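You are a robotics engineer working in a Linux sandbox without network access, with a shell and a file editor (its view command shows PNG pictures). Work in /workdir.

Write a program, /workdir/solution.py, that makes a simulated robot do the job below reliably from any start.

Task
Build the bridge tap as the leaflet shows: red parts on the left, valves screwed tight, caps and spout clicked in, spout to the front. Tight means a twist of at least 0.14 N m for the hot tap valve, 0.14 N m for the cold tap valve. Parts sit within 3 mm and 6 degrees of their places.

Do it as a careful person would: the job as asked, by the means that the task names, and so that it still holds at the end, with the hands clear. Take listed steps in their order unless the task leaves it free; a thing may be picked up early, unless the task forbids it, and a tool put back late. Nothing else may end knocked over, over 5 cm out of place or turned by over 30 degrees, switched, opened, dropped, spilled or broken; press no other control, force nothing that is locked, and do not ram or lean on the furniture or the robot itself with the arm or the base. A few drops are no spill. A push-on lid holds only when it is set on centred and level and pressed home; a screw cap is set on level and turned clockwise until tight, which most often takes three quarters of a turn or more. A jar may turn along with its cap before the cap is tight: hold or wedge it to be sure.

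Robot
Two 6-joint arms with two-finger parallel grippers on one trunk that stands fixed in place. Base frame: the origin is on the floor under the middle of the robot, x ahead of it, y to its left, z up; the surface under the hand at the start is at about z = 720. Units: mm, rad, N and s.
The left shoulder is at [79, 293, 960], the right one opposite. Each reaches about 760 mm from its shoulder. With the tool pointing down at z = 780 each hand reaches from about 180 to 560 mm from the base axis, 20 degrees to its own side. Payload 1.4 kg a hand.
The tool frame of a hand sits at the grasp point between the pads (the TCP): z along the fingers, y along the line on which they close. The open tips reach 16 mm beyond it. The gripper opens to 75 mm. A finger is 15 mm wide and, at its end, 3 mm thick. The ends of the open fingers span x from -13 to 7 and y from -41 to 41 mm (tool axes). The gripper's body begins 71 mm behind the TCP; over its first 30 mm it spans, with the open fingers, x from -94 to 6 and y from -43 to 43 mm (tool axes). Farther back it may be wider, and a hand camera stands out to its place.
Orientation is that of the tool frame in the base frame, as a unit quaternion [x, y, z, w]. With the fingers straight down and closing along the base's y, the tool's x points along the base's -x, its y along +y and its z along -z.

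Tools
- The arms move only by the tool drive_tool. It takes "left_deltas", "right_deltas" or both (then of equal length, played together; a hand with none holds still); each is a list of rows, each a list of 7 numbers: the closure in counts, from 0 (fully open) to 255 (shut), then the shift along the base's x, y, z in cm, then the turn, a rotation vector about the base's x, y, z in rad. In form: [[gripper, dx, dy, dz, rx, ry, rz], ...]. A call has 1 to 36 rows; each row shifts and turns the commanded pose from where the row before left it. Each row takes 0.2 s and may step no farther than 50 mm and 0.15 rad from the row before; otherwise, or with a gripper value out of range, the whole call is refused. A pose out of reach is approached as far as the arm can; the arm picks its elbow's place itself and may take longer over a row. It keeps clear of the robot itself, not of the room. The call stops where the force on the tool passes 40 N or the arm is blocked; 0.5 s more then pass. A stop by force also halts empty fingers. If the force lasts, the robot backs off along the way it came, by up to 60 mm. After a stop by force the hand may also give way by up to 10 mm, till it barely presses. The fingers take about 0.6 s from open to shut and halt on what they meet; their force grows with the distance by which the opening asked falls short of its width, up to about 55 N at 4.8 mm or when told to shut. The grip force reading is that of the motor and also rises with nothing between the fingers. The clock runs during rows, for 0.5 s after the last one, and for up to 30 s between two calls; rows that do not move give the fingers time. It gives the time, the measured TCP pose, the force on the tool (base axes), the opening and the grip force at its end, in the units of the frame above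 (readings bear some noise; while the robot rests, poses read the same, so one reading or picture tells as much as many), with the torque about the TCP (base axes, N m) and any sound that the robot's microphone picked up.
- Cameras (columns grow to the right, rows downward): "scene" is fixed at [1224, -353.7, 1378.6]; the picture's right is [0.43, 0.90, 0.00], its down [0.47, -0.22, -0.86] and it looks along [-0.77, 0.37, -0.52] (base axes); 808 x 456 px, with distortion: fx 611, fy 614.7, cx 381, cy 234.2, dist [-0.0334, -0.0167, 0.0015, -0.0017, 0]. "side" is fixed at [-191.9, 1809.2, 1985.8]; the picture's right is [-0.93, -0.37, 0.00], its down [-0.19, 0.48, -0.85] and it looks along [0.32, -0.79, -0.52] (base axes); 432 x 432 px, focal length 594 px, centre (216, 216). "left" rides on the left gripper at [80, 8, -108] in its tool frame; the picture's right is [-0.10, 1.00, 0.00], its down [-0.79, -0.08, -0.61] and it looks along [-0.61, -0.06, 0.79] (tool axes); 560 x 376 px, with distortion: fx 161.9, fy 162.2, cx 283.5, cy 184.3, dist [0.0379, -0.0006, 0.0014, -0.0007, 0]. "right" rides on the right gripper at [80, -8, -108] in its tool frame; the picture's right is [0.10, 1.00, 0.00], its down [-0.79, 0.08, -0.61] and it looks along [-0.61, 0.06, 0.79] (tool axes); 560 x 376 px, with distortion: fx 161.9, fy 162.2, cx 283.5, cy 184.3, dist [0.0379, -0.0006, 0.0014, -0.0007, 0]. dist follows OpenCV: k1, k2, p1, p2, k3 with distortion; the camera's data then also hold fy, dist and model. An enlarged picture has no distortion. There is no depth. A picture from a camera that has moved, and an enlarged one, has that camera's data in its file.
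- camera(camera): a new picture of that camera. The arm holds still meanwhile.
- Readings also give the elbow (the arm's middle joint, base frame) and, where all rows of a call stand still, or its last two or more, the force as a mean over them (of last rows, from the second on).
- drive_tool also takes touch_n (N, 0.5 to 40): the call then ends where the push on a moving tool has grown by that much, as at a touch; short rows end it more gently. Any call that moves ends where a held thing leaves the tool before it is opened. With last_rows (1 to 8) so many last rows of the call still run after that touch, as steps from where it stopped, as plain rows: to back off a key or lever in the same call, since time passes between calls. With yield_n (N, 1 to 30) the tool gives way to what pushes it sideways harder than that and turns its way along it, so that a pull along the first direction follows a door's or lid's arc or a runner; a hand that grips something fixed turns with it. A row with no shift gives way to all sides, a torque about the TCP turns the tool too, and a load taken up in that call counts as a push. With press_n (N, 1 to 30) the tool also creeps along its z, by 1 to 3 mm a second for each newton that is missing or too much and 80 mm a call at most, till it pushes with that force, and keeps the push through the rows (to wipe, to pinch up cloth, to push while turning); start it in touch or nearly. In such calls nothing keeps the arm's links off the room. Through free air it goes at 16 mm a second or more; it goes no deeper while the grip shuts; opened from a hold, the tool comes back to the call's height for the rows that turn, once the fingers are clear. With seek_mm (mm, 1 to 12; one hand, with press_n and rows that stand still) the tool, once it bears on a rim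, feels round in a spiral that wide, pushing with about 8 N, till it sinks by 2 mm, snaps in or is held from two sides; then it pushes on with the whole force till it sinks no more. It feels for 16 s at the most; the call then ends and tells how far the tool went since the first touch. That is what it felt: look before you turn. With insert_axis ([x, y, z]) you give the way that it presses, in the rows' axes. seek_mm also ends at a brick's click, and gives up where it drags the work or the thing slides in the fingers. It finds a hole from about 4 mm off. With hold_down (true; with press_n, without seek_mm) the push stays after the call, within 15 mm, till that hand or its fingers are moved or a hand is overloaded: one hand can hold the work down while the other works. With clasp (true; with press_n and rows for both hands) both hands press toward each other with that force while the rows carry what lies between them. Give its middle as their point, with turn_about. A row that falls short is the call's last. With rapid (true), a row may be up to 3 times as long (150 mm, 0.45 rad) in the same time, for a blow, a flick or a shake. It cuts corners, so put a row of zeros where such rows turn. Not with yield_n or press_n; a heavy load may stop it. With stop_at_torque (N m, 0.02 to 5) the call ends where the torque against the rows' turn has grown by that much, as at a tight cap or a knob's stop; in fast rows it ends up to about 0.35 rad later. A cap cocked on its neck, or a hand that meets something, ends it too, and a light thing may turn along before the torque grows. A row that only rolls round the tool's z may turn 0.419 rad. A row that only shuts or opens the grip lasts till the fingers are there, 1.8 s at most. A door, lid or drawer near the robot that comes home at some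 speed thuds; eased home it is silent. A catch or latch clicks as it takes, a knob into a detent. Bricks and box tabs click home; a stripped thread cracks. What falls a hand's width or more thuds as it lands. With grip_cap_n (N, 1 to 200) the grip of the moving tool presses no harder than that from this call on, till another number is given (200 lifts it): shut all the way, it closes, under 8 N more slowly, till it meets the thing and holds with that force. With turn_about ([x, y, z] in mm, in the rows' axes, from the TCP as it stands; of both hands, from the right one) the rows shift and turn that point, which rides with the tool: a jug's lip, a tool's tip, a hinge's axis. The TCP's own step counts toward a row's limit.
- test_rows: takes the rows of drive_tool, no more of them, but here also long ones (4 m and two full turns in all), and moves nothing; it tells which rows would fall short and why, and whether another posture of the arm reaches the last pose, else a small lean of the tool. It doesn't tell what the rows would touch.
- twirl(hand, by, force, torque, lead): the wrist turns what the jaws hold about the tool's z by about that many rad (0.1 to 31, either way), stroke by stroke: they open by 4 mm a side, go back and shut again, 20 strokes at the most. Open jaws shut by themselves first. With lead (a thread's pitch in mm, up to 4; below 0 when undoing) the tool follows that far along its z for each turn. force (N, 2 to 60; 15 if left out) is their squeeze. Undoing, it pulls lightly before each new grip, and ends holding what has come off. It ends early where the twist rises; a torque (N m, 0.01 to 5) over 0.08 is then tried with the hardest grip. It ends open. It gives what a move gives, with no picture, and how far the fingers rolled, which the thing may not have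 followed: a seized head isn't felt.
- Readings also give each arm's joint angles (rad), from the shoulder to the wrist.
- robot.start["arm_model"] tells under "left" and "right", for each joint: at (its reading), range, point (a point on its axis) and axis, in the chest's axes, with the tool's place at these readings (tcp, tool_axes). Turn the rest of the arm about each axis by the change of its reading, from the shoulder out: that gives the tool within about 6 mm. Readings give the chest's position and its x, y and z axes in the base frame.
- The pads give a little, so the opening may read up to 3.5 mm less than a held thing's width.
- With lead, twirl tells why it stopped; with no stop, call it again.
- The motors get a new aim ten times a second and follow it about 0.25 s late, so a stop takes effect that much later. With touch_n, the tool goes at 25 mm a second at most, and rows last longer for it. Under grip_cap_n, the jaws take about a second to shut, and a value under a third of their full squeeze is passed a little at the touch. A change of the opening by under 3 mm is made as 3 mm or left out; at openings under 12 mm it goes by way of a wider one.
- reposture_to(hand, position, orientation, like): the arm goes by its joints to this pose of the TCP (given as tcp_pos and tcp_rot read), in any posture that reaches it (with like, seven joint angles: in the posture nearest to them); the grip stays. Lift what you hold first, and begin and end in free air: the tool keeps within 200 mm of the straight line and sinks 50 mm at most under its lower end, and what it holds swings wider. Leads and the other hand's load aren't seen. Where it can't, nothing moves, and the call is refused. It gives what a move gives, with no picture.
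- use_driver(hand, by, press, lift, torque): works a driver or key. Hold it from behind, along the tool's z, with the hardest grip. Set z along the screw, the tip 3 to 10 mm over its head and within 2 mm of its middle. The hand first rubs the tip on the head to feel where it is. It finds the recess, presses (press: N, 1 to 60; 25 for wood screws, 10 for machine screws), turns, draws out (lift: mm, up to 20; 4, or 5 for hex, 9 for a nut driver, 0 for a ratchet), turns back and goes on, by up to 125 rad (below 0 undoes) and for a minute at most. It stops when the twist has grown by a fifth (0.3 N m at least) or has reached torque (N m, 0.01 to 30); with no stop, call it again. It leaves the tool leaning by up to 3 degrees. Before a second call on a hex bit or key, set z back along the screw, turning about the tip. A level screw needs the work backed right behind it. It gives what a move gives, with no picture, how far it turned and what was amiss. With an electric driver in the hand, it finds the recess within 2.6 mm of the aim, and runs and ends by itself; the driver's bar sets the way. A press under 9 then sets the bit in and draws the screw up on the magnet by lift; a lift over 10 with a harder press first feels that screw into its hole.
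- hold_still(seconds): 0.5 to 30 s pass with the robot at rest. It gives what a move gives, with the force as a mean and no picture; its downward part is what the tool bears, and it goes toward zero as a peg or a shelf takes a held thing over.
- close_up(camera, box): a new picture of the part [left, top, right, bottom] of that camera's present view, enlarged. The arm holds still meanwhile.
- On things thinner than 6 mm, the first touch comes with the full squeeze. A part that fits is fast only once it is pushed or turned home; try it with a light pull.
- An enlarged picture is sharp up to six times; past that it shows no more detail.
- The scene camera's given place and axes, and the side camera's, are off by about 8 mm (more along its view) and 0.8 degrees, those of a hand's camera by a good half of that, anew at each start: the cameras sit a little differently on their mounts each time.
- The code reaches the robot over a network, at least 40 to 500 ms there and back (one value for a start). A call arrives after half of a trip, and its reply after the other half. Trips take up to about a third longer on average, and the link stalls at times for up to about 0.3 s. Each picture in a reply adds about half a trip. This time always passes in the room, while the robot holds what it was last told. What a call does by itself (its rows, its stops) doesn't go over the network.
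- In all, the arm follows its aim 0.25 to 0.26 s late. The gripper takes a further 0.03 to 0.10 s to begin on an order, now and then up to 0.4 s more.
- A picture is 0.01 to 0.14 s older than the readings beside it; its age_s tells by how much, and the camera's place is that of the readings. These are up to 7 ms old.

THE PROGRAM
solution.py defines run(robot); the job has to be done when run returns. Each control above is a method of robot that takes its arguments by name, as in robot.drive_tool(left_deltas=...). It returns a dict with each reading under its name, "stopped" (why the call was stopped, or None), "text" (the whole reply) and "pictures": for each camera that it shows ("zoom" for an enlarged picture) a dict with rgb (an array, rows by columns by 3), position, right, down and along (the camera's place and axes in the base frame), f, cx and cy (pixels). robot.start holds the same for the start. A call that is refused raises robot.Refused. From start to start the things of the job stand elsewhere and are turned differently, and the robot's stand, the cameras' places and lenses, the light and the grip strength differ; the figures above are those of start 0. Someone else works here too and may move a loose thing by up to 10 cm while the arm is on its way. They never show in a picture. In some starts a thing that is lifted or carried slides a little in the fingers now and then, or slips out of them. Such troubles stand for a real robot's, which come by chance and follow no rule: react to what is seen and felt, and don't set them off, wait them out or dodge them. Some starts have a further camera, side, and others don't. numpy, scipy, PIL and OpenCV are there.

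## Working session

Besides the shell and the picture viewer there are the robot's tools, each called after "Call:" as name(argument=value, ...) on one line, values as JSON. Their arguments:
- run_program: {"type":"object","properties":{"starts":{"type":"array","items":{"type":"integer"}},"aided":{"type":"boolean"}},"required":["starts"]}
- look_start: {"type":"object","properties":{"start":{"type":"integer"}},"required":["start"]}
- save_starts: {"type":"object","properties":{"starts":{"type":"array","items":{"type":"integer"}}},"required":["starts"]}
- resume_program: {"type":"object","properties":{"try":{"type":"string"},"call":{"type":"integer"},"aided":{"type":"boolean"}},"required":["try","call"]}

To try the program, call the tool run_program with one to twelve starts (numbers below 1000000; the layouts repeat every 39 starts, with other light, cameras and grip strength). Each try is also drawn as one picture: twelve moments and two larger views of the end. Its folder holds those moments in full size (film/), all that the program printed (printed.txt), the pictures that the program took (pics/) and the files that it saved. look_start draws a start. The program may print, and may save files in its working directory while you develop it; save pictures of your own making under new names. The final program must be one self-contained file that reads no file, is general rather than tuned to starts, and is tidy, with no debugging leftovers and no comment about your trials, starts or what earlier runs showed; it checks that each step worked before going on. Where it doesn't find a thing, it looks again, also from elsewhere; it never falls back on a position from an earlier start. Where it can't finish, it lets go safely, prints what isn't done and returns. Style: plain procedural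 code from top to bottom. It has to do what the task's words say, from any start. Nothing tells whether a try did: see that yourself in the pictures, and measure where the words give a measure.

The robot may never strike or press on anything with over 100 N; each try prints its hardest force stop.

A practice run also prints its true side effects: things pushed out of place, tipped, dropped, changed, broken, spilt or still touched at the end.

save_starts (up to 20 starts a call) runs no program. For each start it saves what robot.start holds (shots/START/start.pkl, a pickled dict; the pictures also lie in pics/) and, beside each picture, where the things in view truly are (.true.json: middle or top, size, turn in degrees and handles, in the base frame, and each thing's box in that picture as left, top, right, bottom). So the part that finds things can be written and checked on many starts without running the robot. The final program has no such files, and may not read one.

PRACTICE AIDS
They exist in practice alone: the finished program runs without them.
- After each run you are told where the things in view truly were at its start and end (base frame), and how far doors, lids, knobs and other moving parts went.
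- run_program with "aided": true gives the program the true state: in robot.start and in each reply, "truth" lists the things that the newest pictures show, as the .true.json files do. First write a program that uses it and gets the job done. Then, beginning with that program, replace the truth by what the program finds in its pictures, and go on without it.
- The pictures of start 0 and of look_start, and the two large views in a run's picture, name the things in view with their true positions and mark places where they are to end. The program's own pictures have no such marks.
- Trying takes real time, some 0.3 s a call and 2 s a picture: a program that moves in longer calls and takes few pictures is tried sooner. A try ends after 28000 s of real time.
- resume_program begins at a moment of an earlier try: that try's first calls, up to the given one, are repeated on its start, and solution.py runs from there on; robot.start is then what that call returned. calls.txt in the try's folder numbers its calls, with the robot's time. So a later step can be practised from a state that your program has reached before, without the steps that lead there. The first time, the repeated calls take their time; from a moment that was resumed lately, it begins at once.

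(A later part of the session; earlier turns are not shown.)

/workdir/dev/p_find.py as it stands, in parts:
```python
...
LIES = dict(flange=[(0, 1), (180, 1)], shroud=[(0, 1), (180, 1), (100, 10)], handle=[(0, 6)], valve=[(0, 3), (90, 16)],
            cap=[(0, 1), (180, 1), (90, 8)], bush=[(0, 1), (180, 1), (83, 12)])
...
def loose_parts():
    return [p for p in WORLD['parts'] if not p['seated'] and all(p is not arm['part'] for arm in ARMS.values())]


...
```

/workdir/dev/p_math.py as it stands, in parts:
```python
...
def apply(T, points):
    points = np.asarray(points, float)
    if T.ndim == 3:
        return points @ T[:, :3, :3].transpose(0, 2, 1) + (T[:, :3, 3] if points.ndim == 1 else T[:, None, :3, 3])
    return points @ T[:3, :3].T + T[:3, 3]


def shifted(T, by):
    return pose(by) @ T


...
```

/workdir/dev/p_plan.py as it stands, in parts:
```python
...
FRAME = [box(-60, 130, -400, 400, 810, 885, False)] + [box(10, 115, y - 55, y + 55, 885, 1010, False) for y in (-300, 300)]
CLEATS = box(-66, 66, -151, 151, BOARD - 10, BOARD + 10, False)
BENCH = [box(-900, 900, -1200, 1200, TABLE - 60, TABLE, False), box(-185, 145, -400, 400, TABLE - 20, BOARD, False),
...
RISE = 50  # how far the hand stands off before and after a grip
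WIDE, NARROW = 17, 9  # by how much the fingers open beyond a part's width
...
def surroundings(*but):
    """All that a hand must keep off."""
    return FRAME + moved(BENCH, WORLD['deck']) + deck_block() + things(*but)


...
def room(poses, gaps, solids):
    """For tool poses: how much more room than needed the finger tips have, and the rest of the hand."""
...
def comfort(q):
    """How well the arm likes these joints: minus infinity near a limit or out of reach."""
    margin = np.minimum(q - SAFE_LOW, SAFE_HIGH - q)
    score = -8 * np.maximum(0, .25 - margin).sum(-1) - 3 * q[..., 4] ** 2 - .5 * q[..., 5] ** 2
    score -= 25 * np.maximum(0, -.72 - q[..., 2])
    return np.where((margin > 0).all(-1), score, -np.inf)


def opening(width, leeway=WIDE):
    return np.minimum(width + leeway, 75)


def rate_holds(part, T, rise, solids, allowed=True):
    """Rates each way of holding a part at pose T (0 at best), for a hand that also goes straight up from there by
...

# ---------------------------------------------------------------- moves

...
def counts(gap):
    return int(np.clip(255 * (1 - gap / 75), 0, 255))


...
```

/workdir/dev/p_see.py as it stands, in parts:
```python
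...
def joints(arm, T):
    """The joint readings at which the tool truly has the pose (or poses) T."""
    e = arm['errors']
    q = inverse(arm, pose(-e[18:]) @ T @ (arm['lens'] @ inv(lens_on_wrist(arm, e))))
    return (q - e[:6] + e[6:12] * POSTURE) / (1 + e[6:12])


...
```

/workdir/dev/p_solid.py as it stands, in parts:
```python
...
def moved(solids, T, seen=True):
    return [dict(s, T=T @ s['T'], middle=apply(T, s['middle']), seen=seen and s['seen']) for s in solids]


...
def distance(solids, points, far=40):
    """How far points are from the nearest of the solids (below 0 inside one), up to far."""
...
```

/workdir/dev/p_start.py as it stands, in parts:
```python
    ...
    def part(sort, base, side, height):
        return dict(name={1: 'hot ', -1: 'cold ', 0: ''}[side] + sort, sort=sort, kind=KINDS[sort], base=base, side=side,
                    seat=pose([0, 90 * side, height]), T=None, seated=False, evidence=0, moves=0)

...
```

```bash
cd /workdir; cat dev/p_find.py dev/p_stage.py
```

```text
from p_work import *

# ---------------------------------------------------------------- finding the loose parts

BLOCK = BOARD + 22  # the top of the block in which the valves stand
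CELL = 2.0  # mm, of the plans drawn from pictures
LIKELY, SURE = 25, 55  # weights of evidence

# The ways in which a part can lie: its lean in degrees, and how many headings are worth trying.
LIES = dict(flange=[(0, 1), (180, 1)], shroud=[(0, 1), (180, 1), (100, 10)], handle=[(0, 6)], valve=[(0, 3), (90, 16)],
            cap=[(0, 1), (180, 1), (90, 8)], bush=[(0, 1), (180, 1), (83, 12)])
LARGE_LIES = dict(body=[(0 * X, BOARD - 7), (np.pi / 2 * Y, TABLE + 5)],
                  spout=[(side * np.pi / 2 * X, BOARD + 3) for side in (1, -1)])


def tints(view):
    """Maps of how yellow, red, blue and green a picture is."""
    if 'tints' not in view:
        r, g, b = cv2.split(np.log(cv2.GaussianBlur(view['rgb'], (0, 0), 1) + 12))
        view['tints'] = cv2.merge([(g - b) - .6 * (r - g), (r - g) - .6 * (g - b), b - r, g - r])
    return view['tints']


def colours(view, kind, T, screens):
    """For each point of a part that shows: how yellow it is, and whether it is red (1) or blue (-1)."""
    world, eye = apply(T, kind['paint']), view['T'][:3, 3]
    nearer = world + (eye - world) / np.linalg.norm(eye - world, axis=1)[:, None] * 1.5
    shown = in_view(view, world, 2) & ~hidden(moved(kind['solids'], T) + screens, nearer, eye)
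    tint = sample(tints(view), project(view, world[None])[0])[0, shown]
    return tint[:, 0], 1. * (tint[:, 1] > .55) - (tint[:, 2] > .4)


def red_end(view, T, screens):
    """Above 0 where the body's left pillar has the red band: the farther from 0, the surer."""
    ring = np.array([(np.cos(a), np.sin(a), 0) for a in np.arange(24) * np.pi / 12])
    total = 0
    for side in (1, -1):
        band, below = (apply(T, r * ring + [0, 90 * side, z]) for r, z in ((16.3, 58.5), (17.8, 44)))
        shown = in_view(view, band, 2) & ~hidden(moved(KINDS['body']['solids'], T) + screens, band, view['T'][:3, 3])
        green = sample(tints(view), project(view, np.array([below, band]))[0])[..., 3]
        total += side * (green[0] - green[1])[shown].sum()
    return total


def over_board(points):
    """How far inside the board's edge points are (below 0: outside), across and along it."""
    return BOARD_HALF - np.abs(apply(inv(WORLD['deck']), points)[..., :2] - BOARD_MIDDLE)


def at_height(view, point, height):
    """Where the line of sight to a point meets a height over the deck's top."""
    eye = view['T'][:3, 3]
    return eye + (point - eye) * (WORLD['deck'][2, 3] + height - eye[2]) / (point[..., 2:] - eye[2])


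def rested(view, kind, R, point, floor):
    """The pose of a part that rests on a floor, turned by R, with its middle on the line of sight to a point."""
    height = floor - ((kind['skin'] - kind['middle']) @ R[2]).min()
    return pose(at_height(view, point, height) - R @ kind['middle'], R)


def plan_grid(middle, half, cell):
    x, y = np.meshgrid(*(np.arange(m - h, m + h, cell) for m, h in zip(middle, half)), indexing='ij')
    return np.stack([x, y, np.full(x.shape, WORLD['deck'][2, 3] + BOARD + 3)], -1)


def find_spots(view, known, middle, half):
    """Points of a zone where the picture has edges in all directions that no known thing explains, strongest first."""
    points = plan_grid(middle, half, CELL)
    uv = project(view, points)[0]
    yellow, red, _, green = cv2.split(sample(tints(view), uv))
    tone = sample(np.log(cv2.GaussianBlur(view['rgb'], (0, 0), 1) + 25).mean(2), uv)
    free = in_view(view, points, 3) & ~hidden(known, points.reshape(-1, 3), view['T'][:3, 3]).reshape(tone.shape)
    free &= ~((green > -.07) & (yellow > .2) & (tone < cv2.blur(tone, (15, 15)) - .1))
    free = cv2.erode(free.astype(np.uint8), np.ones((5, 5)))
    plan = cv2.merge([tone, 1.5 * yellow, np.maximum(red, 0)])
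    dx, dy = cv2.Sobel(plan, -1, 1, 0, scale=.125), cv2.Sobel(plan, -1, 0, 1, scale=.125)
    weight = free / ((dx * dx + dy * dy).sum(2) + .08 ** 2)
    xx, yy, xy = (cv2.GaussianBlur((a * b).sum(2) * weight, (0, 0), 7 / CELL) for a, b in ((dx, dx), (dy, dy), (dx, dy)))
    busy = cv2.GaussianBlur((xx + yy) / 2 - np.hypot((xx - yy) / 2, xy), (0, 0), 6 / CELL)
    peaks = (busy >= cv2.dilate(busy, np.ones((15, 15)))) & (busy > .06)
    return list(points[peaks][np.argsort(-busy[peaks])])


def guesses(view, sort, spot):
    """The ways in which a part of this sort could rest at a spot: its turn, and the height of its floor."""
    D, edge = WORLD['deck'], over_board(spot).argmin()
    inside, out = over_board(spot)[edge], D[:3, edge] * np.sign((apply(inv(D), spot)[:2] - BOARD_MIDDLE)[edge])
    on_deck = (np.abs(apply(inv(D), at_height(view, spot, 8))[:2]) < [60, 145]).all()
    floors = [BOARD] * int(inside > -25) + [TABLE] * int(inside < 15) + [0] * int(on_deck)
    for degrees, count in LIES[sort]:
        period = 2 * np.pi / (KINDS[sort]['order'] or 1 if degrees == 0 else 1)
        for yaw in np.arange(count) * period / count:
            R = rot(Z * yaw) @ rot(X * np.radians(degrees))
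            for floor in floors + [BLOCK - 20] * (sort == 'valve' and degrees == 0):
                yield R, floor
            for tilt in (.4, .63) if -45 < inside < 20 and degrees % 180 == 0 and sort != 'valve' else ():
                yield rot(np.cross(Z, out) * tilt) @ R, TABLE


def block_under(T):
    return moved([box(-21, 21, -34, 34, -22, -.5, False)], pose(T[:3, 3], WORLD['deck'][:3, :3]))


def judge(view, sort, T, screens):
    """Fits a part that is about at pose T. Gives the weight of evidence, its kind, pose and colour (above 0: red)."""
    kind, large = KINDS[sort], sort not in LIES
    tilt = .1 if large or not is_level(T) else .01
    doubt = [6, 6, 6 if large else 2, tilt, tilt, .15]
    T, share, _ = fit(kind['solids'], T, [view], doubt, kind['middle'], screens, 14 if large else 7)
    spacing = np.linalg.norm(apply(T, kind['middle']) - view['T'][:3, 3]) / view['f'] * 6
    evidence = spacing * len(outline(kind['solids'], T, view, screens)[0]) * (share - .33)
    yellow, paint = colours(view, kind, T, screens)
    brass = (yellow[paint == 0] > .3).sum() / ((paint == 0).sum() + 1)
    evidence -= 150 * max(0, brass - .25 if sort in ('bush', 'cap') else .45 - brass)
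    if sort == 'valve' or sort == 'cap' and T[2, 2] > .5:
        evidence += 20 if abs(paint.sum()) > .04 * len(paint) + 1 else -100
    return evidence / 4 if large else evidence - 25 * (T[2, 2] < .5), sort, T, paint.sum()


def identify(view, spot, known):
    """The small part that best explains what the picture shows at a spot."""
    found = [(-99,)]
    for sort in LIES:
        kind, starts = KINDS[sort], []
        for R, floor in guesses(view, sort, spot):
            T = rested(view, kind, R, spot, floor)
            screens = known + block_under(T) * (floor == BLOCK - 20)
            for score, T in slide(kind['solids'], T, view, 20, kind['middle'], screens):
                starts.append((score, rested(view, kind, R, apply(T, kind['middle']), floor), floor))
        for _, T, floor in sorted(starts, key=lambda s: -s[0])[:4]:
            found.append(judge(view, sort, T, known + block_under(T) * (floor == BLOCK - 20)))
    return max(found, key=lambda f: f[0])


def guess_large(view, sort, known, middle, half):
    """The poses at which the body or the spout would best cover the brass in a zone of the picture."""
    kind = KINDS[sort]
    brass = cv2.GaussianBlur(np.clip((tints(view)[..., 0] - .27) / .3, 0, 1), (0, 0), 2)
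    points = kind['skin'][::len(kind['skin']) // 70] - kind['middle']
    anchor = points[np.linalg.norm(points, axis=1).argmin()]
    grid = plan_grid(middle, half, 7).reshape(-1, 3)
    grid = grid[(sample(brass, project(view, grid[None])[0])[0] > .25) & ~hidden(known, grid, view['T'][:3, 3])]
    found = []
    for lie, floor in LARGE_LIES[sort] if len(grid) else ():
        for yaw in np.arange(0, 2 * np.pi, .13):
            R = rot(Z * yaw) @ rot(lie)
            height = floor + (anchor - kind['skin'] + kind['middle']).dot(R[2]).max()
            middles = at_height(view, grid, height) - R @ anchor
            score = sample(brass, project(view, middles[:, None] + points @ R.T)[0]).mean(1)
            found.append((score.max(), pose(middles[score.argmax()] - R @ kind['middle'], R)))
    return [T for score, T in sorted(found, key=lambda f: -f[0])[:6] if score > .3]


def find_large(view, sort, known, middle, half):
    kind, found = KINDS[sort], [(-99,)]
    for T in guess_large(view, sort, known, middle, half):
        found += [judge(view, sort, S, known) for _, S in slide(kind['solids'], T, view, 9, kind['middle'], known)]
    return max(found, key=lambda f: f[0])


def middle_of(part):
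    return apply(part['T'], part['kind']['middle'])


def loose_parts():
    return [p for p in WORLD['parts'] if not p['seated'] and all(p is not arm['part'] for arm in ARMS.values())]


def note(evidence, sort, T, paint):
    """Enters a find in the list of parts, in place of a weaker one if need be."""
    kind = KINDS[sort]
    T = levelled(T, kind['middle']) if is_level(T) else T
    rivals = [p for p in loose_parts() if p['T'] is not None and (
        distance(moved(kind['solids'], T), apply(p['T'], p['kind']['skin'])) < -1).mean() > .1
        or p['T'] is not None and np.linalg.norm(middle_of(p) - apply(T, kind['middle'])) < 15]
    slots = [p for p in loose_parts() if p['sort'] == sort and (sort not in ('cap', 'valve') or p['side'] * paint >= 0)]
    if not slots or any(p['evidence'] > evidence for p in rivals):
        return
    for p in rivals:
        p['T'] = None
    part = min(slots, key=lambda p: -1 if p['T'] is None else p['evidence'])
    if part['T'] is None or part['evidence'] < evidence:
        part.update(T=T, evidence=evidence)
        height = middle_of(part)[2] - WORLD['deck'][2, 3]
        if sort == 'valve' and is_level(T) and abs(height - BLOCK - 14) < 5 or sort == 'spout' and height > BOARD + 15:
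            WORLD['rests'] = WORLD['rests'] + (block_under(T) if sort == 'valve' else rests_under(T))


def rests_under(T):
    low, high = sorted(-np.sign(T[2, 1]) * np.array([10, 24]))
    return moved([box(-16, 16, low, high, 50, 60, False), box(-145, 20, low, high, 138, 148, False)], T)


def is_sure(part):
    return part['T'] is not None and part['evidence'] > SURE


def known_things():
    return things(*[p for p in loose_parts() if not is_sure(p)])


def tell_ends(arm, find):
    """Looks closely at both pillars of a found body, and turns its pose so that the red band is on its left."""
    evidence, sort, T, _ = find
    views = [look(arm, apply(T, [(0, y, 0), (0, y, 70)]), 20) for y in (-90, 90)]
    T = fit(KINDS[sort]['solids'], T, views, [3, 3, 3, .03, .03, .03], KINDS[sort]['middle'], views[0]['hand'], 10)[0]
    red = sum(red_end(view, T, view['hand']) for view in views)
    [show(view, [(KINDS[sort]['solids'], T)], 'ends %.1f' % red) for view in views]  # dev
    return min(evidence, LIKELY + 15 * abs(red)), sort, T @ spin(np.pi * (red < 0)), 0


def scan(arm, middle, half, on_deck):
    """Finds the parts in a zone that the hand's camera overlooks."""
    corners = plan_grid(middle, half, 20).reshape(-1, 3)
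    view = look(arm, corners, 0)
    hands = view['hand'] + hand_solids(partner(arm))
    for part in loose_parts():
        if part['sort'] in LARGE_LIES and not is_sure(part):
            find = find_large(view, part['sort'], hands + deck_block()[:1] + known_things(), middle, half)
            if find[0] > LIKELY:
                show(view, [(part['kind']['solids'], find[2])], 'find %s %.0f %s' % (find[1], find[0], find[2][:3, 3].round()))  # dev
                note(*(tell_ends(arm, find) if part['sort'] == 'body' else find))
    close = None
    for spot in find_spots(view, hands + known_things() + ([] if on_deck else deck_block()), middle, half)[:14]:
        around = spot + 36 * np.r_[np.eye(3), -np.eye(3)[:2]]
        if any(p['sort'] in LIES and not is_sure(p) for p in loose_parts()) and not hidden(known_things(), spot[None], view['T'][:3, 3]):
            if close is None or not in_view(close, around).all():
                close = look(arm, around)
            find = identify(close, spot, hands + known_things())
            show(close, [(KINDS[find[1]]['solids'], find[2])] if len(find) > 1 else [], 'spot %s: %s' % (spot[:2].round(), len(find) > 1 and '%s %.0f T%.0f %s' % (find[1], find[0], np.degrees(lean(find[2])), find[2][:3, 3].round())))  # dev
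            if find[0] > LIKELY:
                note(*find)


def survey(wanted, near, thorough=False):
    """Looks over the bench from one place after another, from y = near on, till the wanted parts are found."""
    x, y, z = WORLD['deck'][:3, 3]
    places = [(-230, -70), (-230, -300), (-230, 70), (-230, 300)]
    if thorough:
        places = [(-300, side) for side in (-20, -190, -460, 20, 190, 460)] + [(-150, side) for side in (-170, -400, 170, 400)]
    places.sort(key=lambda place: (place[1] * (near - y) <= 0, abs(y + place[1] - near)))
    for ahead, aside in places:
        arm = take_turn('left' if aside > 0 else 'right')
        p = np.array([max(x + ahead, 270), y + aside, z + 250])
        for pitch, middle in ((0, p[0] - 15), (.5, p[0] + 240)):
            goal = tool_pose(p, .35 * heading(p - arm['hub']), pitch)
            if comfort(joints(arm, goal)) > -30 and not all(is_sure(part) for part in wanted):
                arm['grip'] = 0
                travel(arm, goal)
                scan(arm, [middle, p[1]], [160, 200], thorough)
        if all(is_sure(part) for part in wanted):
            break
    log('SURVEY', [(p['name'], p['T'] is not None and (int(p['evidence']), middle_of(p).round(), int(np.degrees(lean(p['T']))))) for p in loose_parts()])  # dev
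    return all(part['T'] is not None for part in wanted)
from p_find import *

# ---------------------------------------------------------------- planning a part's way to its seat

STANDS = dict(body=[0 * Y, np.pi / 2 * Y, -np.pi / 2 * Y], spout=[np.pi / 2 * X, -np.pi / 2 * X])


def rate_seat(part, solids):
    """Rates the holds for putting a part in. The hand must be over its axis, and the camera must see its lower end."""
    kind = part['kind']
    ends = np.array([apply(inv(hold), kind['tip'] - 16 * Z) for hold in kind['holds']])
    sees = [pixels(arm, arm['lens'], ends)[:, 1] > 4 for arm in ARMS.values()]
    centred = np.linalg.norm(apply(kind['holds'], PAD)[:, :2], axis=1) < 1
    scores, poses = rate_holds(part, seat_of(part), kind['clear'] + 18, solids, np.array(sees) & centred)
    return 1.5 * scores, poses


def find_stands(part):
    """Free places where a part could be set down, in each of its turns, with the holds rated by reach alone."""
    kind, D = part['kind'], WORLD['deck']
    plan = plan_grid([400, D[1, 3]], [300, 520], 5)
    others = FRAME + deck_block() + things(part)
    free = np.min([distance(others, plan + h * Z, 70) for h in (-8, 6, 25, 90)], axis=0)
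    maps = np.dstack([free, over_board(plan).min(-1)]).astype(np.float32)
    spots = np.array([(x, y) for y in np.arange(-330, 331, 20) + D[1, 3] for x in np.arange(250, D[0, 3] - 60, 15)])
    stands = []
    for lie in STANDS.get(part['sort'], [0 * Z]):
        clear = None
        for yaw in np.arange({1: 24, 4: 6}.get(kind['order'], 1)) * np.pi / 12:
            R = rot(Z * yaw) @ rot(lie)
            points = (kind['skin'][::1 + len(kind['skin']) // 150] - kind['middle']) @ R.T
            low = ((kind['skin'] - kind['middle']) @ R[2]).min()
            room_left, inside = cv2.split(sample(maps, ((spots[:, None] + points[:, :2] - plan[0, 0, :2]) / 5)[..., ::-1]))
            feet = inside[:, points[:, 2] < low + 6]
            floor = np.where(feet.min(1) > 6, BOARD, np.where(inside.max(1) < -12, TABLE, np.nan))
            worth = np.where(np.isfinite(floor), room_left.min(1) - np.abs(spots[:, 0] - 400) / 12, -99)
            for band in np.array_split(np.arange(len(spots)), 7 if kind['order'] == 1 else 14):
                k = band[worth[band].argmax()]
                if np.isfinite(floor[k]) and room_left[k].min() > 16:
                    T = pose(np.r_[spots[k], D[2, 3] + floor[k] - low] - R @ kind['middle'], R)
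                    if clear is None:
                        ground = [box(-900, 900, -900, 900, 0, D[2, 3] + floor[k])] + moved(kind['solids'], T)
                        clear = np.minimum(*room(T @ kind['holds'], opening(kind['widths']) + 3, ground)) > 0
                    scores = rate_holds(part, T, RISE, [], clear)[0] - max(0, 40 - room_left[k].min()) / 10
                    stands.append(dict(T=T, scores=scores, poses=None))
    return stands


def plan_ahead(part, start, home, stands, solids, direct=True):
    """The best hand and hold to go on with, given the scores of coming by each. Gives its score, the hand's and the
    hold's number, and the stand on which to set the part down next (None: straight to the seat)."""
    toll = 6 + 3 * part['moves'] + 20 * (part['sort'] == 'valve')
    while stands:
        scores, value = np.array([stand['scores'] for stand in stands]), home
        for _ in range(3):
            staged = scores + (scores + value).max((1, 2))[:, None, None] - toll
            value = np.maximum(home, staged.max(0))
        total = start + (value if direct else staged.max(0))
        h, k = np.unravel_index(total.argmax(), total.shape)
        if direct and home[h, k] >= value[h, k] or not np.isfinite(total[h, k]):
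            return total[h, k], h, k, None
        stand = stands[staged[:, h, k].argmax()]
        if stand['poses'] is not None:
            return total[h, k], h, k, stand
        exact, stand['poses'] = rate_holds(part, stand['T'], RISE, solids, np.isfinite(stand['scores']))
        stand['scores'] = np.minimum(exact, stand['scores'])
    h, k = np.unravel_index((start + home).argmax(), home.shape)
    return (start + home)[h, k], h, k, None


def rate_meeting(part, giver, hold, width):
    """For a part that one hand holds so, rates each hold by which the other could take it over in the air.
    Gives the scores, and the poses of both tools."""
    kind, taker, side = part['kind'], partner(giver), np.sign(giver['hub'][1])
    holds = (kind['turns'][None] @ kind['holds'][:, None]).reshape(-1, 4, 4)
    gaps = np.repeat(opening(kind['widths']) + 3, len(kind['turns']))
    hand = moved(make_gripper(width) + make_gripper(opening(width)), hold)
    spare = np.min([np.minimum(*room(holds @ pose(-back * Z), gaps, hand)) for back in (0, 15, RISE)], axis=0)
    usable = np.flatnonzero((spare > 3) & (np.minimum(*room(holds, gaps, kind['solids'])) > 0))
    meetings = np.array([tool_pose([x, side * y, WORLD['deck'][2, 3] + z], -side * azimuth, pitch) @ spin(roll)
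                         for x, y, z, azimuth, pitch, roll in itertools.product(
                             (380, 450), (-50, 50), (210, 280), (.3, .7, 1.1, 1.5), (.5, .9, 1.3, 1.7), np.arange(-2, 3) * .75)])
    ease = np.minimum(*(comfort(joints(giver, meetings @ pose(-back * Z))) for back in (0, RISE)))
    meetings, ease = meetings[ease > -8], ease[ease > -8]
    scores = np.full((len(holds), len(meetings)), -np.inf)
    takes = (meetings @ inv(hold))[None] @ holds[usable, None]
    scores[usable] = np.minimum(*(comfort(joints(taker, takes @ pose(-back * Z))) for back in (0, RISE))) + ease
    scores[usable] += np.minimum(spare[usable, None], 10) / 2 - 5 - 3 * (holds[usable, None, :3, 2] @ hold[:3, 2] + 1)
    scores = scores.reshape(len(kind['holds']), -1)
    turn, meeting = np.unravel_index(scores.argmax(1), (len(kind['turns']), len(meetings)))
    return scores.max(1), meetings[meeting], meetings[meeting] @ inv(hold) @ kind['turns'][turn] @ kind['holds']


def choose_twin(part, home, solids_but):
    """Where two loose parts are alike, takes the one that is easier to bring to this part's seat."""
    twins = [p for p in loose_parts() if p['sort'] == part['sort'] and p['T'] is not None]
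    if part['sort'] in ('flange', 'shroud', 'handle') and len(twins) == 2:
        best = max(twins, key=lambda p: max((rate_holds(p, p['T'], RISE, solids_but(p))[0] + home).max(), -50)
                   + part['side'] * p['T'][1, 3] / 150)
        for key in ('T', 'evidence'):
            best[key], part[key] = part[key], best[key]


def plan_move(part):
    """How to take a part one stage on: the hand that picks it and how, a meeting of the hands if the other is to take
    it over, and the stand on which to set it down if it cannot go straight to its seat."""
    choose_twin(part, rate_seat(part, surroundings(part))[0], surroundings)
    kind, solids, arms = part['kind'], surroundings(part), list(ARMS.values())
    now, grips = rate_holds(part, part['T'], RISE, solids)
    if not np.isfinite(now).any():
        now, grips = rate_holds(part, part['T'], RISE, surroundings(*[p for p in loose_parts() if p['sort'] in LIES], part))
    home, goals = rate_seat(part, solids)
    stands = find_stands(part) if (now + home).max() < -8 - 3 * part['moves'] else []
    score, h, k, stand = plan_ahead(part, now, home, stands, solids)
    plan = dict(score=score, arm=arms[h], grip=grips[h, k], width=kind['widths'][k], meeting=None, last=(h, k), stand=stand)
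    if score < -25 and kind['order'] != 1:
        for h, k in zip(*np.unravel_index(np.argsort(-now, axis=None)[:8], now.shape)):
            if np.isfinite(now[h, k]):
                start = np.full(now.shape, -np.inf)
                start[1 - h], gives, takes = rate_meeting(part, arms[h], inv(part['T']) @ grips[h, k], kind['widths'][k])
                score, _, then, stand = plan_ahead(part, start + now[h, k] - 6, home, stands, solids)
                if score > plan['score']:
                    plan = dict(score=score, arm=arms[h], grip=grips[h, k], width=kind['widths'][k], last=(1 - h, then),
                                meeting=(gives[then], takes[then], kind['widths'][then]), stand=stand)
    plan['goal'] = (plan['stand']['poses'] if plan['stand'] else goals)[plan['last']] if np.isfinite(plan['score']) else None
    log('PLAN', part['name'], plan['score'], plan['arm']['hand'], 'meeting' * bool(plan['meeting']), plan['stand'] and plan['stand']['T'][:3, 3], len(stands), plan['last'], now[plan['last']], home[plan['last']])  # dev
    return plan


def hand_over(giver, part, give, take, width):
    """Passes the held part to the other hand in the air. Gives the arm that then holds it, if any."""
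    taker = partner(giver)
    travel(giver, give)
    if not check_hold(giver):
        return None
    for attempt in range(3):
        part['T'] = carried(giver)
        goal = part['T'] @ inv(give @ giver['planned']) @ take
        if holding(giver) and grasp(taker, part, goal, width, -goal[:3, 2]):
            let_go(giver, -tool(giver)[:3, 2])
            park(giver)
            return taker if check_hold(taker) else None
    park(taker)
    return giver if holding(giver) else None


def set_aside(arm, part):
    """Sets the held part down on the best free place that this hand reaches."""
    solids, own = surroundings(part), inv(arm['held'])
    stands = [stand['T'] for stand in find_stands(part)]
    goals = np.array([T @ turn @ own for T in stands for turn in part['kind']['turns']])
    scores = np.minimum(*(comfort(joints(arm, shifted(goals, h * Z))) for h in (0, RISE)))
    tips, rest = room(goals, np.full(len(goals), opening(arm['width'])), solids)
    k = (np.maximum(scores, -99) + 3 * np.minimum(np.minimum(tips + 4, rest), 5)).argmax()
    put_down(arm, part, stands[k // len(part['kind']['turns'])], goals[k])
```

```bash
cd /workdir; cat dev/p_start.py dev/p_main.py dev/hooks.py dev/fake.py dev/stub.py; cat /tmp/b.py
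```

```text
from p_stage import *

# ---------------------------------------------------------------- the first looks

def list_parts():
    """The parts in the leaflet's order, each with its seat on the deck or on the body."""
    def part(sort, base, side, height):
        return dict(name={1: 'hot ', -1: 'cold ', 0: ''}[side] + sort, sort=sort, kind=KINDS[sort], base=base, side=side,
                    seat=pose([0, 90 * side, height]), T=None, seated=False, evidence=0, moves=0)

    body = part('body', None, 0, 12)
    parts = [part('flange', None, 1, 0), part('flange', None, -1, 0), body]
    for sort, height in (('valve', 70), ('shroud', 70), ('handle', 94), ('cap', 110.8)):
        parts += [part(sort, body, 1, height), part(sort, body, -1, height)]
    return parts + [part('bush', body, 0, 52), part('spout', body, 0, 63.5)]


def fit_deck(view):
    """The deck's best place in a first, wide picture, and the share of its outline found."""
    starts = []
    for x, y, twist in itertools.product((530, 610, 690), (-160, -80, 0, 80, 160), (-.07, -.025, .025, .07)):
        T = turned(pose([x, y, 720 - TABLE]), view['T'][:3, 2] * twist, view['T'][:3, 3])
        starts += [(score, S) for score, S in slide(DECK, T, view, 45, np.zeros(3), view['hand'], 3)
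                   if len(outline(DECK, S, view, view['hand'])[0]) > 100]
    fits = [fit(DECK, T, [view], [30, 30, 30, .06, .06, .06], None, view['hand'], 14)[:2]
            for _, T in sorted(starts, key=lambda s: -s[0])[:12]]
    return max(fits + [(None, 0)], key=lambda f: f[1])


def find_deck():
    """Looks for the deck from one place after another."""
    for hand, y, pitch in (('left', 60, .45), ('left', 170, .55), ('right', -60, .45), ('right', -170, .55)):
        arm = take_turn(hand)
        travel(arm, tool_pose([350, y, 1000], -y / 600, pitch))
        view = look(arm, np.array([(x, y, 720 - TABLE) for x in (470, 760) for y in (-280, 300)]), 0)
        T, share = fit_deck(view)
        show(view, [(DECK, T)] if share else [], 'first %.2f' % share)  # dev
        if share > .45:
            WORLD['deck'] = pose(T[:3, 3], rot(Z * heading(T[:3, 0])))
            arm['sightings'].append((view['q'], inv(view['T']) @ T))
            calibrate()
            return True
    return False


def deck_viewpoints(arm, count):
    """Tool poses, as unlike in their joints as can be, from which the whole deck shows under the fingers."""
    D, side = WORLD['deck'], np.sign(arm['hub'][1])
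    corners = apply(D, [(x, y, 0) for x in (-55, 55) for y in (-140, 140)])
    found = []
    for x, y, z, turn, pitch, roll in itertools.product((-230, -150, -70, 0), (-40, 60, 150, 240), (150, 220),
                                                        (-.4, 0, .4), (0, .35, .7), (-.35, .35)):
        p = apply(D, [x, side * y, z])
        T = tool_pose(p, (heading(D[:3, 3] - p + 100 * X) + heading(p - arm['hub'])) / 2 + turn, pitch) @ spin(roll)
        q, uv = joints(arm, T), pixels(arm, T @ arm['lens'], corners) / arm['size']
        if comfort(q) > -4 and (uv > .05).all() and (uv < [.95, .5]).all() and np.ptp(uv[:, 0]) > .2:
            found.append((q * [3, 2, 2, 1.5, 1, 1], T))
    spots = np.array([q for q, _ in found])
    chosen = [np.linalg.norm(spots - spots.mean(0), axis=1).argmin()]
    while len(chosen) < count:
        chosen.append(np.linalg.norm(spots[:, None] - spots[chosen], axis=2).min(1).argmax())
    for k in range(1, count):
        chosen[k:] = sorted(chosen[k:], key=lambda i: np.linalg.norm(spots[i] - spots[chosen[k - 1]]))
    return [found[k][1] for k in chosen]


def learn_arms():
    """Calibrates each arm and its camera on the deck."""
    for hand in ARMS:
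        arm = take_turn(hand)
        for goal in deck_viewpoints(arm, 7):
            travel(arm, goal)
            if sight_deck(arm, 18 if len(arm['sightings']) > 1 else 45) and len(arm['sightings']) in (1, 2, 4):
                calibrate()
        calibrate()
from p_start import *

# ---------------------------------------------------------------- the job

def leave_seated(arm, part):
    """Lets go of a part that is in its seat, and looks whether it stays there."""
    T = tool(arm)
    let_go(arm, unit(.3 * Z - T[:3, 2]) if part['sort'] == 'spout' else Z)
    part['T'] = nearest_like(part['kind'], seat_of(part), part['T']) @ pose(THREAD * Z * (part['sort'] == 'valve'))
    height, _, share = sight_seated(arm, part)
    part['seated'] = share > .25 and abs(height - THREAD * (part['sort'] == 'valve')) < 3
    if part['seated'] and part['sort'] != 'valve':
        part['T'] = nearest_like(part['kind'], seat_of(part), part['T'])


def install(part):
    """Brings a part to its seat, by as many stages and tries as it takes. Tells whether it is there."""
    last = WORLD['deck'][1, 3]
    for attempt in range(12):
        mark(part['name'])  # dev
        if part['T'] is None and not (survey([part], last) or survey([part], last, True)):
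            return False
        plan = plan_move(part)
        if plan['goal'] is None:
            return False
        arm, last = take_turn(plan['arm']['hand']), middle_of(part)[1]
        planned = inv(plan['grip']) @ part['T']
        if not pick(arm, part, plan['grip'], plan['width']):
            continue
        if plan['meeting']:
            arm['planned'] = planned
            arm = hand_over(arm, part, *plan['meeting'])
            if arm is plan['arm']:
                set_aside(arm, part)
            if arm is None or arm is plan['arm']:
                continue
        last = plan['goal'][1, 3]
        if plan['stand']:
            part['moves'] += 1
            put_down(arm, part, plan['stand']['T'], plan['goal'])
        elif insert(arm, part, plan['goal']):
            leave_seated(arm, part)
        elif holding(arm):
            set_aside(arm, part)
        if part['seated']:
            return True
    return False


def build():
    """Does the job. Gives what is not done."""
    parts = WORLD['parts']
    for arm in ARMS.values():
        park(arm)
        sight_fingers(arm)
    if not find_deck():
        return 'the deck was not found'
    learn_arms()
    mark('calibrated')  # dev
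    survey(parts, WORLD['deck'][1, 3] - 1)
    return assemble()


def assemble():
    for part in WORLD['parts']:
        if not part['seated'] and not install(part):
            return 'the %s and the parts after it are not fitted' % part['name']
        if part['sort'] == 'valve' and not part.get('tight'):
            mark('screw ' + part['name'])  # dev
            part['tight'] = screw(part) or screw(part)
            if not part['tight']:
                return 'the %s is not tight, and the parts after it are not fitted' % part['name']
    mark('end')  # dev


def run(robot):
    set_up_arms(robot)
    set_up_cameras(robot)
    WORLD.update(deck=pose([600, 0, 720 - TABLE]), parts=list_parts(), rests=[])
    left_to_do = build()
    for arm in ARMS.values():
        park(arm)
    print('Not done: ' + left_to_do if left_to_do else 'The tap is built.')
import numpy as np, os, pickle, cv2, time
S=dict(calls=0,n=0,file=None,t=0,quiet=False)
np.set_printoptions(precision=2,suppress=True,linewidth=200)
def log(*a):
    if S['quiet']: return
    s='[%d %.0f] '%(S['calls'],S['t'])+' '.join(('%.2f'%x if isinstance(x,(float,np.floating)) else str(x)) for x in a)
    if S['file']: S['file'].write(s+'\n');S['file'].flush()
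    else: print(s)
def show(view,items,label):
    S['n']+=1;log('#%d'%S['n'],label)
    if not S['file']: return
    import dbg
    os.makedirs('v',exist_ok=True)
    im=np.ascontiguousarray(dbg.draw(view,items,view.get('hand',()) if 'fingers' not in label else (),gap=7)[::-1,::-1])
    for c,w in(((0,0,0),3),((255,255,255),1)): cv2.putText(im,'%d %s'%(S['n'],label),(3,14),0,.45,c,w)
    cv2.imwrite('v/%03d.jpg'%S['n'],im[:,:,::-1],[1,88])
    keep={k:v for k,v in view.items() if k in('T','f','c','q','tool','gap')};keep['call']=S['calls']
    pickle.dump((dict(keep,png=cv2.imencode('.png',view['rgb'].astype(np.uint8))[1]),[T for _,T in items],label),open('v/%03d.pkl'%S['n'],'wb'))
def trace(arm,before,goal,side,aim,learn,rows):
    if S['file']:
        with open('trace.pkl','ab') as f: pickle.dump(dict(call=S['calls'],hand=arm['hand'],before=before,goal=goal,side=side,aim=aim,learn=learn,rows=rows,q=arm['q'],load=arm['load'],part=arm.get('part') and arm['part']['name'],slack=arm['slack'],force=arm['force']),f)
def mark(tag):
    import p_arm,p_parts
    log('MARK',tag,'cpu %.0f'%time.process_time())
    if not S['file']: return
    os.makedirs('m',exist_ok=True)
    W={k:v for k,v in p_arm.WORLD.items() if k not in('robot','reply','views')}
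    class P(pickle.Pickler):
        def persistent_id(s,o):
            for k,v in p_parts.KINDS.items():
                if o is v: return k
    with open('m/%04d.pkl'%S['calls'],'wb') as f: P(f).dump((W,p_arm.ARMS,S['n'],tag))
def restore(path,robot=None):
    import p_arm,p_parts
    class U(pickle.Unpickler):
        def persistent_load(s,k): return p_parts.KINDS[k]
    W,A,S['n'],tag=U(open(path,'rb')).load()
    p_arm.WORLD.update(W,robot=robot);p_arm.ARMS.update(A);[a.update(aim0=a['aim']) for a in A.values()];S['calls']=int(os.path.basename(path)[:4])
class Proxy:
    def __init__(s,robot): s.r=robot;s.start=robot.start;s.Refused=robot.Refused;S['file']=open('log.txt','w');S['truth']=robot.start.get('truth')
    def __getattr__(s,k):
        f=getattr(s.r,k)
        def call(**o):
            r=f(**o);S['calls']+=1;S['t']=r.get('time_s',S['t'])
            if 'truth' in r and r['truth']: S['truth']=r['truth']
            extra=[l for l in r['text'].split('\n') if not l.startswith(('left','right','chest','time','stops so far'))]
            if k!='close_up' and (extra or r.get('stopped')): log('REPLY',extra,[r[h+x] for h in('left','right') for x in('_contact_force','_torque')] if r.get('stopped') else '',[x for x in r if 'sound' in x])
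            return r
        return call
"""kinematic stand-in for the robot, to catch crashes"""
import sys,os,pickle,numpy as np,runpy
sys.path.insert(0,'/workdir');sys.path.insert(0,'/workdir/dev')
import lay
from p_arm import *
class Fake:
    class Refused(Exception): pass
    def __init__(s,n):
        os.chdir('/workdir');s.start=pickle.load(open('shots/%d/start.pkl'%n,'rb'));s.start['truth']=lay.truth(n);s.t=0;s.gap=dict(left=75,right=75)
        s.T={h:pose(s.start[h+'_tcp_pos'],Rotation.from_quat(s.start[h+'_tcp_rot']).as_matrix()) for h in s.gap}
        s.q={h:inverse(s.arm(h),s.T[h]) for h in s.gap}
        os.makedirs('/tmp/fake',exist_ok=True);os.chdir('/tmp/fake')
    def arm(s,h): return dict(hub=np.array([60,300 if h=='left' else -300,960.]))
    synced=False
    def drive_tool(s,**o):
        if not s.synced:
            s.synced=True
            for h,a in ARMS.items(): s.q[h]=a['q'];s.T[h]=a.get('aim0',s.T[h])
        for h in s.gap:
            for r in o.get(h+'_deltas',[]):
                s.T[h]=pose(s.T[h][:3,3]+np.array(r[1:4])*10,rot(r[4:])@s.T[h][:3,:3]);s.t+=.2
                c=inverse(s.arm(h),s.T[h]);a=dict(ARMS[h],slack=np.zeros((2,6)));s.q[h]=np.clip(s.q[h],2*c-command(a,c,1),2*c-command(a,c,-1))
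                s.gap[h]=75*(1-r[0]/255) if r[0]<255 else (s.gap[h]-17 if s.was[h]<255 else s.gap[h]);s.was[h]=r[0]
        s.t+=.8;r=dict(text='time',stopped=None,time_s=s.t)
        for h in s.gap:
            q=s.q[h]*SIGNS[h]+ZERO;r[h+'_joint angles']=np.insert(q,2,0);r[h+'_tcp_pos']=forward(s.arm(h),s.q[h])[0][:3,3];r[h+'_finger_gap']=s.gap[h];r[h+'_contact_force']=[0,0,0];r[h+'_torque']=[0,0,0]
        return r
    was=dict(left=0,right=0)
    def reposture_to(s,**o): raise s.Refused()
    def close_up(s,camera,box):
        p=dict(s.start['pictures'][camera]);k=560/(box[2]-box[0]);p.update(f=p['f']*k,cx=(p['cx']-box[0])*k,cy=(p['cy']-box[1])*k,rgb=p['rgb']*0+100);s.t+=.3
        return dict(text='',stopped=None,time_s=s.t,pictures=dict(zoom=p))
if __name__=='__main__':
    import p_fit,p_see,p_hold
    ff=lambda solids,T,views,*a,**k:(p_fit.fit(solids,T,views,*a,**k)[0],.7,np.zeros(6))
    p_see.fit=p_hold.fit=ff
    p_see.slide=lambda *a,**k:[]
    runpy.run_path('/workdir/solution.py')['run'](Fake(int(sys.argv[1])))
from p_main import *
import hooks
def truth_pose(kind,t):
    c=np.array(t['centre'],float);yaw=np.radians(t['yaw'])
    if kind=='spout': return pose(c+[59,107,0],rot([np.pi/2,0,0]))
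    if kind=='valve': return pose(c-[0,0,14],rot([0,0,yaw]))
    return pose(c-[0,0,t['size'][2]/2],rot([0,0,yaw+(np.pi/2 if kind=='body' else 0)]))
def survey_stub(truth):
    key={'flange':'deck flange','body':'bridge body','hot valve':'hot tap valve','cold valve':'cold tap valve','shroud':'valve shroud','handle':'cross handle','hot cap':'hot index cap','cold cap':'cold index cap','bush':'spout bush','spout':'swan neck spout'}
    dk=np.array([t['centre'] for t in truth if 'oak' in t['name']][0])-[0,0,2];left=sorted(truth,key=lambda t:-t['centre'][1])
    for p in WORLD['parts']:
        kind=p['name'].split()[-1];n=key.get(p['name'],key.get(kind));t=[t for t in left if t['name']==n][0];left.remove(t)
        p['T']=WORLD['deck']@pose(-dk)@truth_pose(kind,t)
    P={p['name']:p for p in WORLD['parts']}
    WORLD['rests']=moved([box(-20,20,-50,50,-22,0,False)],pose((P['hot valve']['T']+P['cold valve']['T'])[:3,3]/2))+moved([box(-16,16,-22,-10,50,60,False),box(-145,20,-22,-10,138,148,False)],P['spout']['T'])
import sys;sys.path.insert(0,'/workdir/dev')
from sv import *
import time,os
os.chdir('/workdir');sys.path.insert(0,'.');import lay
def setup(s):
    class R: start=pickle.load(open('shots/%d/start.pkl'%s,'rb'))
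    set_up_arms(R);set_up_cameras(R)
    truth=lay.truth(s)
    if s==32: truth=[t for t in load(32)['views'][0]['truth'] if 'oak' in t['name']]+truth
    dk=np.array([t['centre'] for t in truth if 'oak' in t['name']][0])-[0,0,2]
    WORLD.update(deck=pose(dk),parts=list_parts(),rests=[]);survey_stub(truth)
    for p in WORLD['parts']:
        p['evidence']=99
        if p['sort'] in('spout','valve'): continue
        t=min(truth,key=lambda t:np.linalg.norm(np.array(t['centre'])[:2]-middle_of(p)[:2])+99*(p['sort'] not in t['name']));c=np.array(t['centre'],float)
        if t['tilt']:
            R=p['T'][:3,:3]
            if p['sort']=='body' and t['tilt']<10: R=rot(np.cross(Z,-R[:,1]*np.sign(R[0,1]))*np.radians(t['tilt']))@R
            elif p['sort']=='body': R=rot(Z*np.radians(t['yaw']+90))@rot(Y*np.pi/2*SIDE)
            else: R=rot(-Y*np.radians(t['tilt']))@R
            p['T']=pose(c-R@p['kind']['middle'],R)
SIDE=-1
if __name__=='__main__':
  hooks.S['quiet']=True
  for s in map(int,sys.argv[1:]):
    setup(s);t=time.time();o=[]
    for p in WORLD['parts']:
        w=''
        for n in range(5):
            plan=plan_move(p);w+='%s%s%.0f'%(plan['arm']['hand'][0].upper(),'x'*bool(plan['meeting']),max(-99,plan['score']))
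            if plan['stand']: p['T']=plan['stand']['T'];p['moves']+=1;w+='>'
            else: break
        p['T']=seat_of(p);p['seated']=True;o.append(p['sort'][:2]+':'+w)
    print(s,' '.join(o),'%.0fs'%(time.time()-t),flush=True)
```

```bash
cd /workdir; grep -n "def rate_holds" -A32 dev/old/p_plan.py; cat dev/sv.py; cat lay.py; ls runs | tail -5; cat solution.py | head -20
```

```text
59:def rate_holds(part, T, rise, solids, allowed=None, hands=('left', 'right')):
60-    """Rates each way of holding a part at pose T, for a hand that also goes straight up from there by rise.
61-    Gives for each hand the score of each hold, and the tool's pose."""
62-    kind = part['kind']
63-    poses = (T @ kind['turns'])[None] @ kind['holds'][:, None]
64-    solids = solids + moved(kind['solids'], T)
65-    rated = {}
66-    for hand in hands:
67-        arm = ARMS[hand]
68-        score = np.minimum(comfort(joints(arm, poses)), comfort(joints(arm, shifted(poses, rise * Z)))) - kind['costs'][:, None]
69-        score -= .6 * kind['weight'] * np.hypot(poses[..., 0, 2], poses[..., 1, 2])
70-        if allowed is not None:
71-            score[~np.isfinite(allowed[hand])] = -np.inf
72-        spare = np.full(score.shape, 10.)
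73-        for height in (0, .3 * rise, rise):
74-            k = np.nonzero(np.isfinite(score))
75-            if len(k[0]):
76-                tips, rest = room(shifted(poses[k], height * Z), opening(kind['widths'][k[0]]) + 3, solids)
77-                spare[k] = np.minimum(spare[k], rest)
78-                score[k] = np.where((tips > 0) & (rest > 0), score[k], -np.inf)
79-        k = np.nonzero(np.isfinite(score))
80-        if len(k[0]):
81-            eyes, aim = apply(shifted(poses[k], .8 * rise * Z), arm['lens'][:3, 3]), apply(poses[k], PAD)
82-            lines = eyes[:, None] + np.linspace(.1, .75, 8)[:, None] * (aim - eyes)[:, None]
83-            score[k] -= .5 * (10 - np.maximum(0, distance(solids[:-len(kind['solids'])], lines, 10).min(1)))
84-        score += 6 * np.sqrt(np.maximum(spare, 0) / 10)
85-        best = score.argmax(1)
86-        rated[hand] = score.max(1), poses[np.arange(len(best)), best]
87-    return {hand: r[0] for hand, r in rated.items()}, {hand: r[1] for hand, r in rated.items()}
88-
89-
90-def best_hold(first, second):
91-    """The hand and hold that do best at both ends of a move, with their score."""
import sys;sys.path.insert(0,'/workdir/dev')
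from stub import *
import pickle,glob,dbg
STARTS=[1, 8, 12, 14, 18, 20, 24, 26, 27, 32, 34, 37]
def remake(v):
    T=v['T'];w=make_view(dict(rgb=cv2.imdecode(v['png'],1),position=T[:3,3],right=T[:3,0],down=T[:3,1],along=T[:3,2],f=v['f'],cx=v['c'][0]+.5,cy=v['c'][1]+.5))
    w.update({k:x for k,x in v.items() if k not in('png',)});w['hand']=moved(make_gripper(75),v['tool'],False);w['arm']=v.get('hand');return w
def load(s):
    d=pickle.load(open(glob.glob('/workdir/runs/*_start%d/survey.pkl'%s)[-1],'rb'));d['views']=[remake(v) for v in d['views']];return d
import json,pickle,numpy as np
def truth(s):
    T={}
    for c in ['scene','left','right','side']:
        try: d=json.load(open(f'shots/{s}/pics/000_{c}.true.json'))
        except: continue
        for t in d['things']: T[(t['name'],tuple(t['centre']))]=t
    return [T[k] for k in sorted(T)]
if __name__=='__main__':
  for s in range(39):
    T=truth(s); d=pickle.load(open(f'shots/{s}/start.pkl','rb'))
    g=lambda n:[t for t in T if t['name']==n]
    f=lambda t:'(%d,%d,%d%s)'%(*t['centre'],(' T%d'%t['tilt']) if t['tilt'] else '')
    b=(g('bridge body')+[T[0]])[0]
    print(s,len(T),'deck',*map(f,g('oak tap deck')),'body',f(b),b['yaw'],'fl',*map(f,g('deck flange')),'sh',*map(f,g('valve shroud')),'h',*map(f,g('cross handle')),'bush',*map(f,g('spout bush')),'cap',*map(f,g('hot index cap')+g('cold index cap')), 'side' in d['pictures'])
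029_start27
029_start32
029_start34
029_start37
029_start8
import sys; sys.path.insert(0,'/workdir/dev')
from stub import *
import pickle
def keep(view,**k):
    return dict({x:view[x] for x in('T','f','c','q','tool')},png=cv2.imencode('.png',view['rgb'].astype(np.uint8))[1],truth=hooks.S['truth'],**k)
def run(robot):
    robot=hooks.Proxy(robot)
    set_up_arms(robot);set_up_cameras(robot)
    out=[]
    WORLD.update(deck=pose([600,0,768]),parts=list_parts(),rests=[])
    for arm in ARMS.values():
        park(arm);sight_fingers(arm)
    arm=ARMS['left'];travel(arm,tool_pose([350,60,1000],-.1,.45))
    out.append(keep(look(arm,np.array([(x,y,768) for x in(470,760) for y in(-280,300)]),0),what='first',hand='left'))
    truth=hooks.S['truth']
    WORLD['deck']=pose(np.array([t['centre'] for t in truth+robot.start['truth'] if 'oak' in t['name']][0])-[0,0,2])
    learn_arms()
    D=WORLD['deck'][:3,3]
    for hand,dy in (('right',-60),('right',-300),('left',60),('left',300)):
        arm=take_turn(hand);y=D[1]+dy
```

```bash
cd /workdir; python3 - <<'E'
import re
p='dev/p_plan.py';s=open(p).read()
a=s.index("def rate_holds");b=s.index("# ---------------------------------------------------------------- moves")
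s=s[:a]+'''def rate_holds(part, T, rise, solids, allowed=True, give=0):
    """Rates each way of holding a part at pose T (0 at best), for a hand that also goes straight up from there by
    rise and may lack give (mm) of the room it wants. Gives the scores and the tool's poses, each by hand and hold.
    Without solids, only the reach counts."""
    kind = part['kind']
    poses = (T @ kind['turns'])[None] @ kind['holds'][:, None]
    lever = np.cross(apply(T, kind['centre']) - poses[..., :3, 3] - poses[..., :3, :3] @ PAD, Z)
    strain = kind['weight'] * (np.abs((lever * poses[..., :3, 1]).sum(-1)) / 40 + .5 * np.hypot(*poses[..., :2, 2].T).T)
    allowed = np.broadcast_to(allowed, (2, len(poses)))
    own = moved(kind['solids'], T)
    checks = [(0, NARROW, solids, np.inf), (0, WIDE + 3, own, np.inf), (.3 * rise, NARROW, solids, np.inf),
              (.3 * rise, WIDE + 3, own, np.inf), (rise, WIDE, solids + own, np.inf), (0, WIDE + 3, solids, 7)]
    scores = np.full((2,) + poses.shape[:2], -np.inf)
    for arm, score, some in zip(ARMS.values(), scores, allowed):
        score[some] = np.minimum(*(comfort(joints(arm, shifted(poses[some], h * Z))) for h in (0, rise))) - strain[some]
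        spare = np.full(score.shape, 10.)
        for height, leeway, others, cost in checks if solids else ():
            k = np.nonzero(score > -30)
            if len(k[0]):
                tips, rest = room(shifted(poses[k], height * Z), opening(kind['widths'][k[0]], leeway), others)
                spare[k] = np.minimum(spare[k], rest)
                lack = np.maximum(0, -np.minimum(tips, rest))
                score[k] -= np.where(lack > give, cost, 2 * lack)
        k = np.nonzero(score > -30)
        if solids and len(k[0]):
            eyes, aim = apply(shifted(poses[k], .8 * rise * Z), arm['lens'][:3, 3]), apply(poses[k], PAD)
            lines = eyes[:, None] + np.linspace(.1, .75, 8)[:, None] * (aim - eyes)[:, None]
            score[k] -= .5 * (10 - np.maximum(0, distance(solids, lines, 10).min(1)))
        score[:] = np.where(score > -30, score + 6 * np.sqrt(np.maximum(spare, 0) / 10) - 6, -np.inf)
    return scores.max(2), poses[np.arange(len(poses)), scores.argmax(2)]


'''+s[b:]
s=s.replace("CLEATS = box(-66, 66, -151, 151, BOARD - 10, BOARD + 10, False)","CLEATS = box(-64, 64, -150, 150, BOARD - 10, BOARD + 8, False)")
open(p,'w').write(s)
p='dev/p_stage.py';s=open(p).read()
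s=s.replace('''    if not np.isfinite(now).any():
        now, grips = rate_holds(part, part['T'], RISE, surroundings(*[p for p in loose_parts() if p['sort'] in LIES], part))
''','''    for give in (2, 4):
        if not np.isfinite(now).any():
            now, grips = rate_holds(part, part['T'], RISE, solids, give=give)
    if not np.isfinite(now).any():
        now, grips = rate_holds(part, part['T'], RISE, surroundings(*[p for p in loose_parts() if p['sort'] in LIES], part))
''')
open(p,'w').write(s)
p='dev/p_find.py';s=open(p).read()
s=s.replace("box(-21, 21, -34, 34, -22, -.5, False)","box(-21, 21, -32, 32, -22, -.5, False)")
open(p,'w').write(s)
E
(time python3 /tmp/b.py 10 18 3 8 > /tmp/o1.txt &  python3 /tmp/b.py 14 26 24 13 > /tmp/o2.txt; wait); cat /tmp/o1.txt /tmp/o2.txt; python3 lay.py | sed -n 11p
```

```text
10 fl:L-0 fl:L-6>R-0 bo:L-7 va:R-1 va:R-1 sh:L-0 sh:R-12 ha:L-1 ha:R-1 ca:L-0 ca:R-0 bu:R-0 sp:L-11 9s
18 fl:L-1 fl:R-0 bo:L-7 va:R-3 va:R-1 sh:L-0 sh:R-0 ha:R-14>L-8 ha:R-10>R-4 ca:R-9>L-3 ca:R-0 bu:R-0 sp:L-38>L-22 14s
3 fl:L-0 fl:R-1 bo:R-5 va:R-1 va:R-1 sh:L-0 sh:R-0 ha:L-1 ha:R-1 ca:L-0 ca:R-0 bu:R-0 sp:L-11 8s
8 fl:L-0 fl:R-0 bo:R-7 va:R-1 va:R-1 sh:L-1 sh:Rx-10 ha:L-2 ha:R-1 ca:L-0 ca:R-0 bu:L-0 sp:L-11 18s
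14 fl:L-0 fl:L-1 bo:L-3 va:R-4 va:R-1 sh:L-0 sh:R-0 ha:L-2 ha:R-2 ca:L-0 ca:L-0 bu:Rx-12 sp:L-12 14s
26 fl:L-1 fl:R-3 bo:R-21>L-6 va:R-7 va:R-1 sh:L-3 sh:R-3 ha:L-4 ha:R-4 ca:L-0 ca:R-0 bu:L-1 sp:L-33>L-18 11s
24 fl:L-0 fl:L-7>R-0 bo:L-4 va:R-1 va:R-1 sh:L-1 sh:R-0 ha:L-1 ha:R-1 ca:L-0 ca:R-0 bu:Lx-10 sp:L-11 19s
13 fl:L-0 fl:L-1 bo:L-13>L-5 va:R-3 va:R-1 sh:L-0 sh:R-0 ha:L-1 ha:R-1 ca:L-0 ca:R-0 bu:L-1 sp:L-31>L-18 15s
10 15 deck (560,10,770) body (350,75,769 T6) 180.0 fl (353,364,735 T22) (435,252,744) sh (321,-258,732) (611,-162,750) h (393,-82,746) (458,-315,746) bush (362,213,737) cap (420,-185,744) (432,-229,744) True
real	0m50.723s
user	0m49.132s
sys	0m0.421s
```

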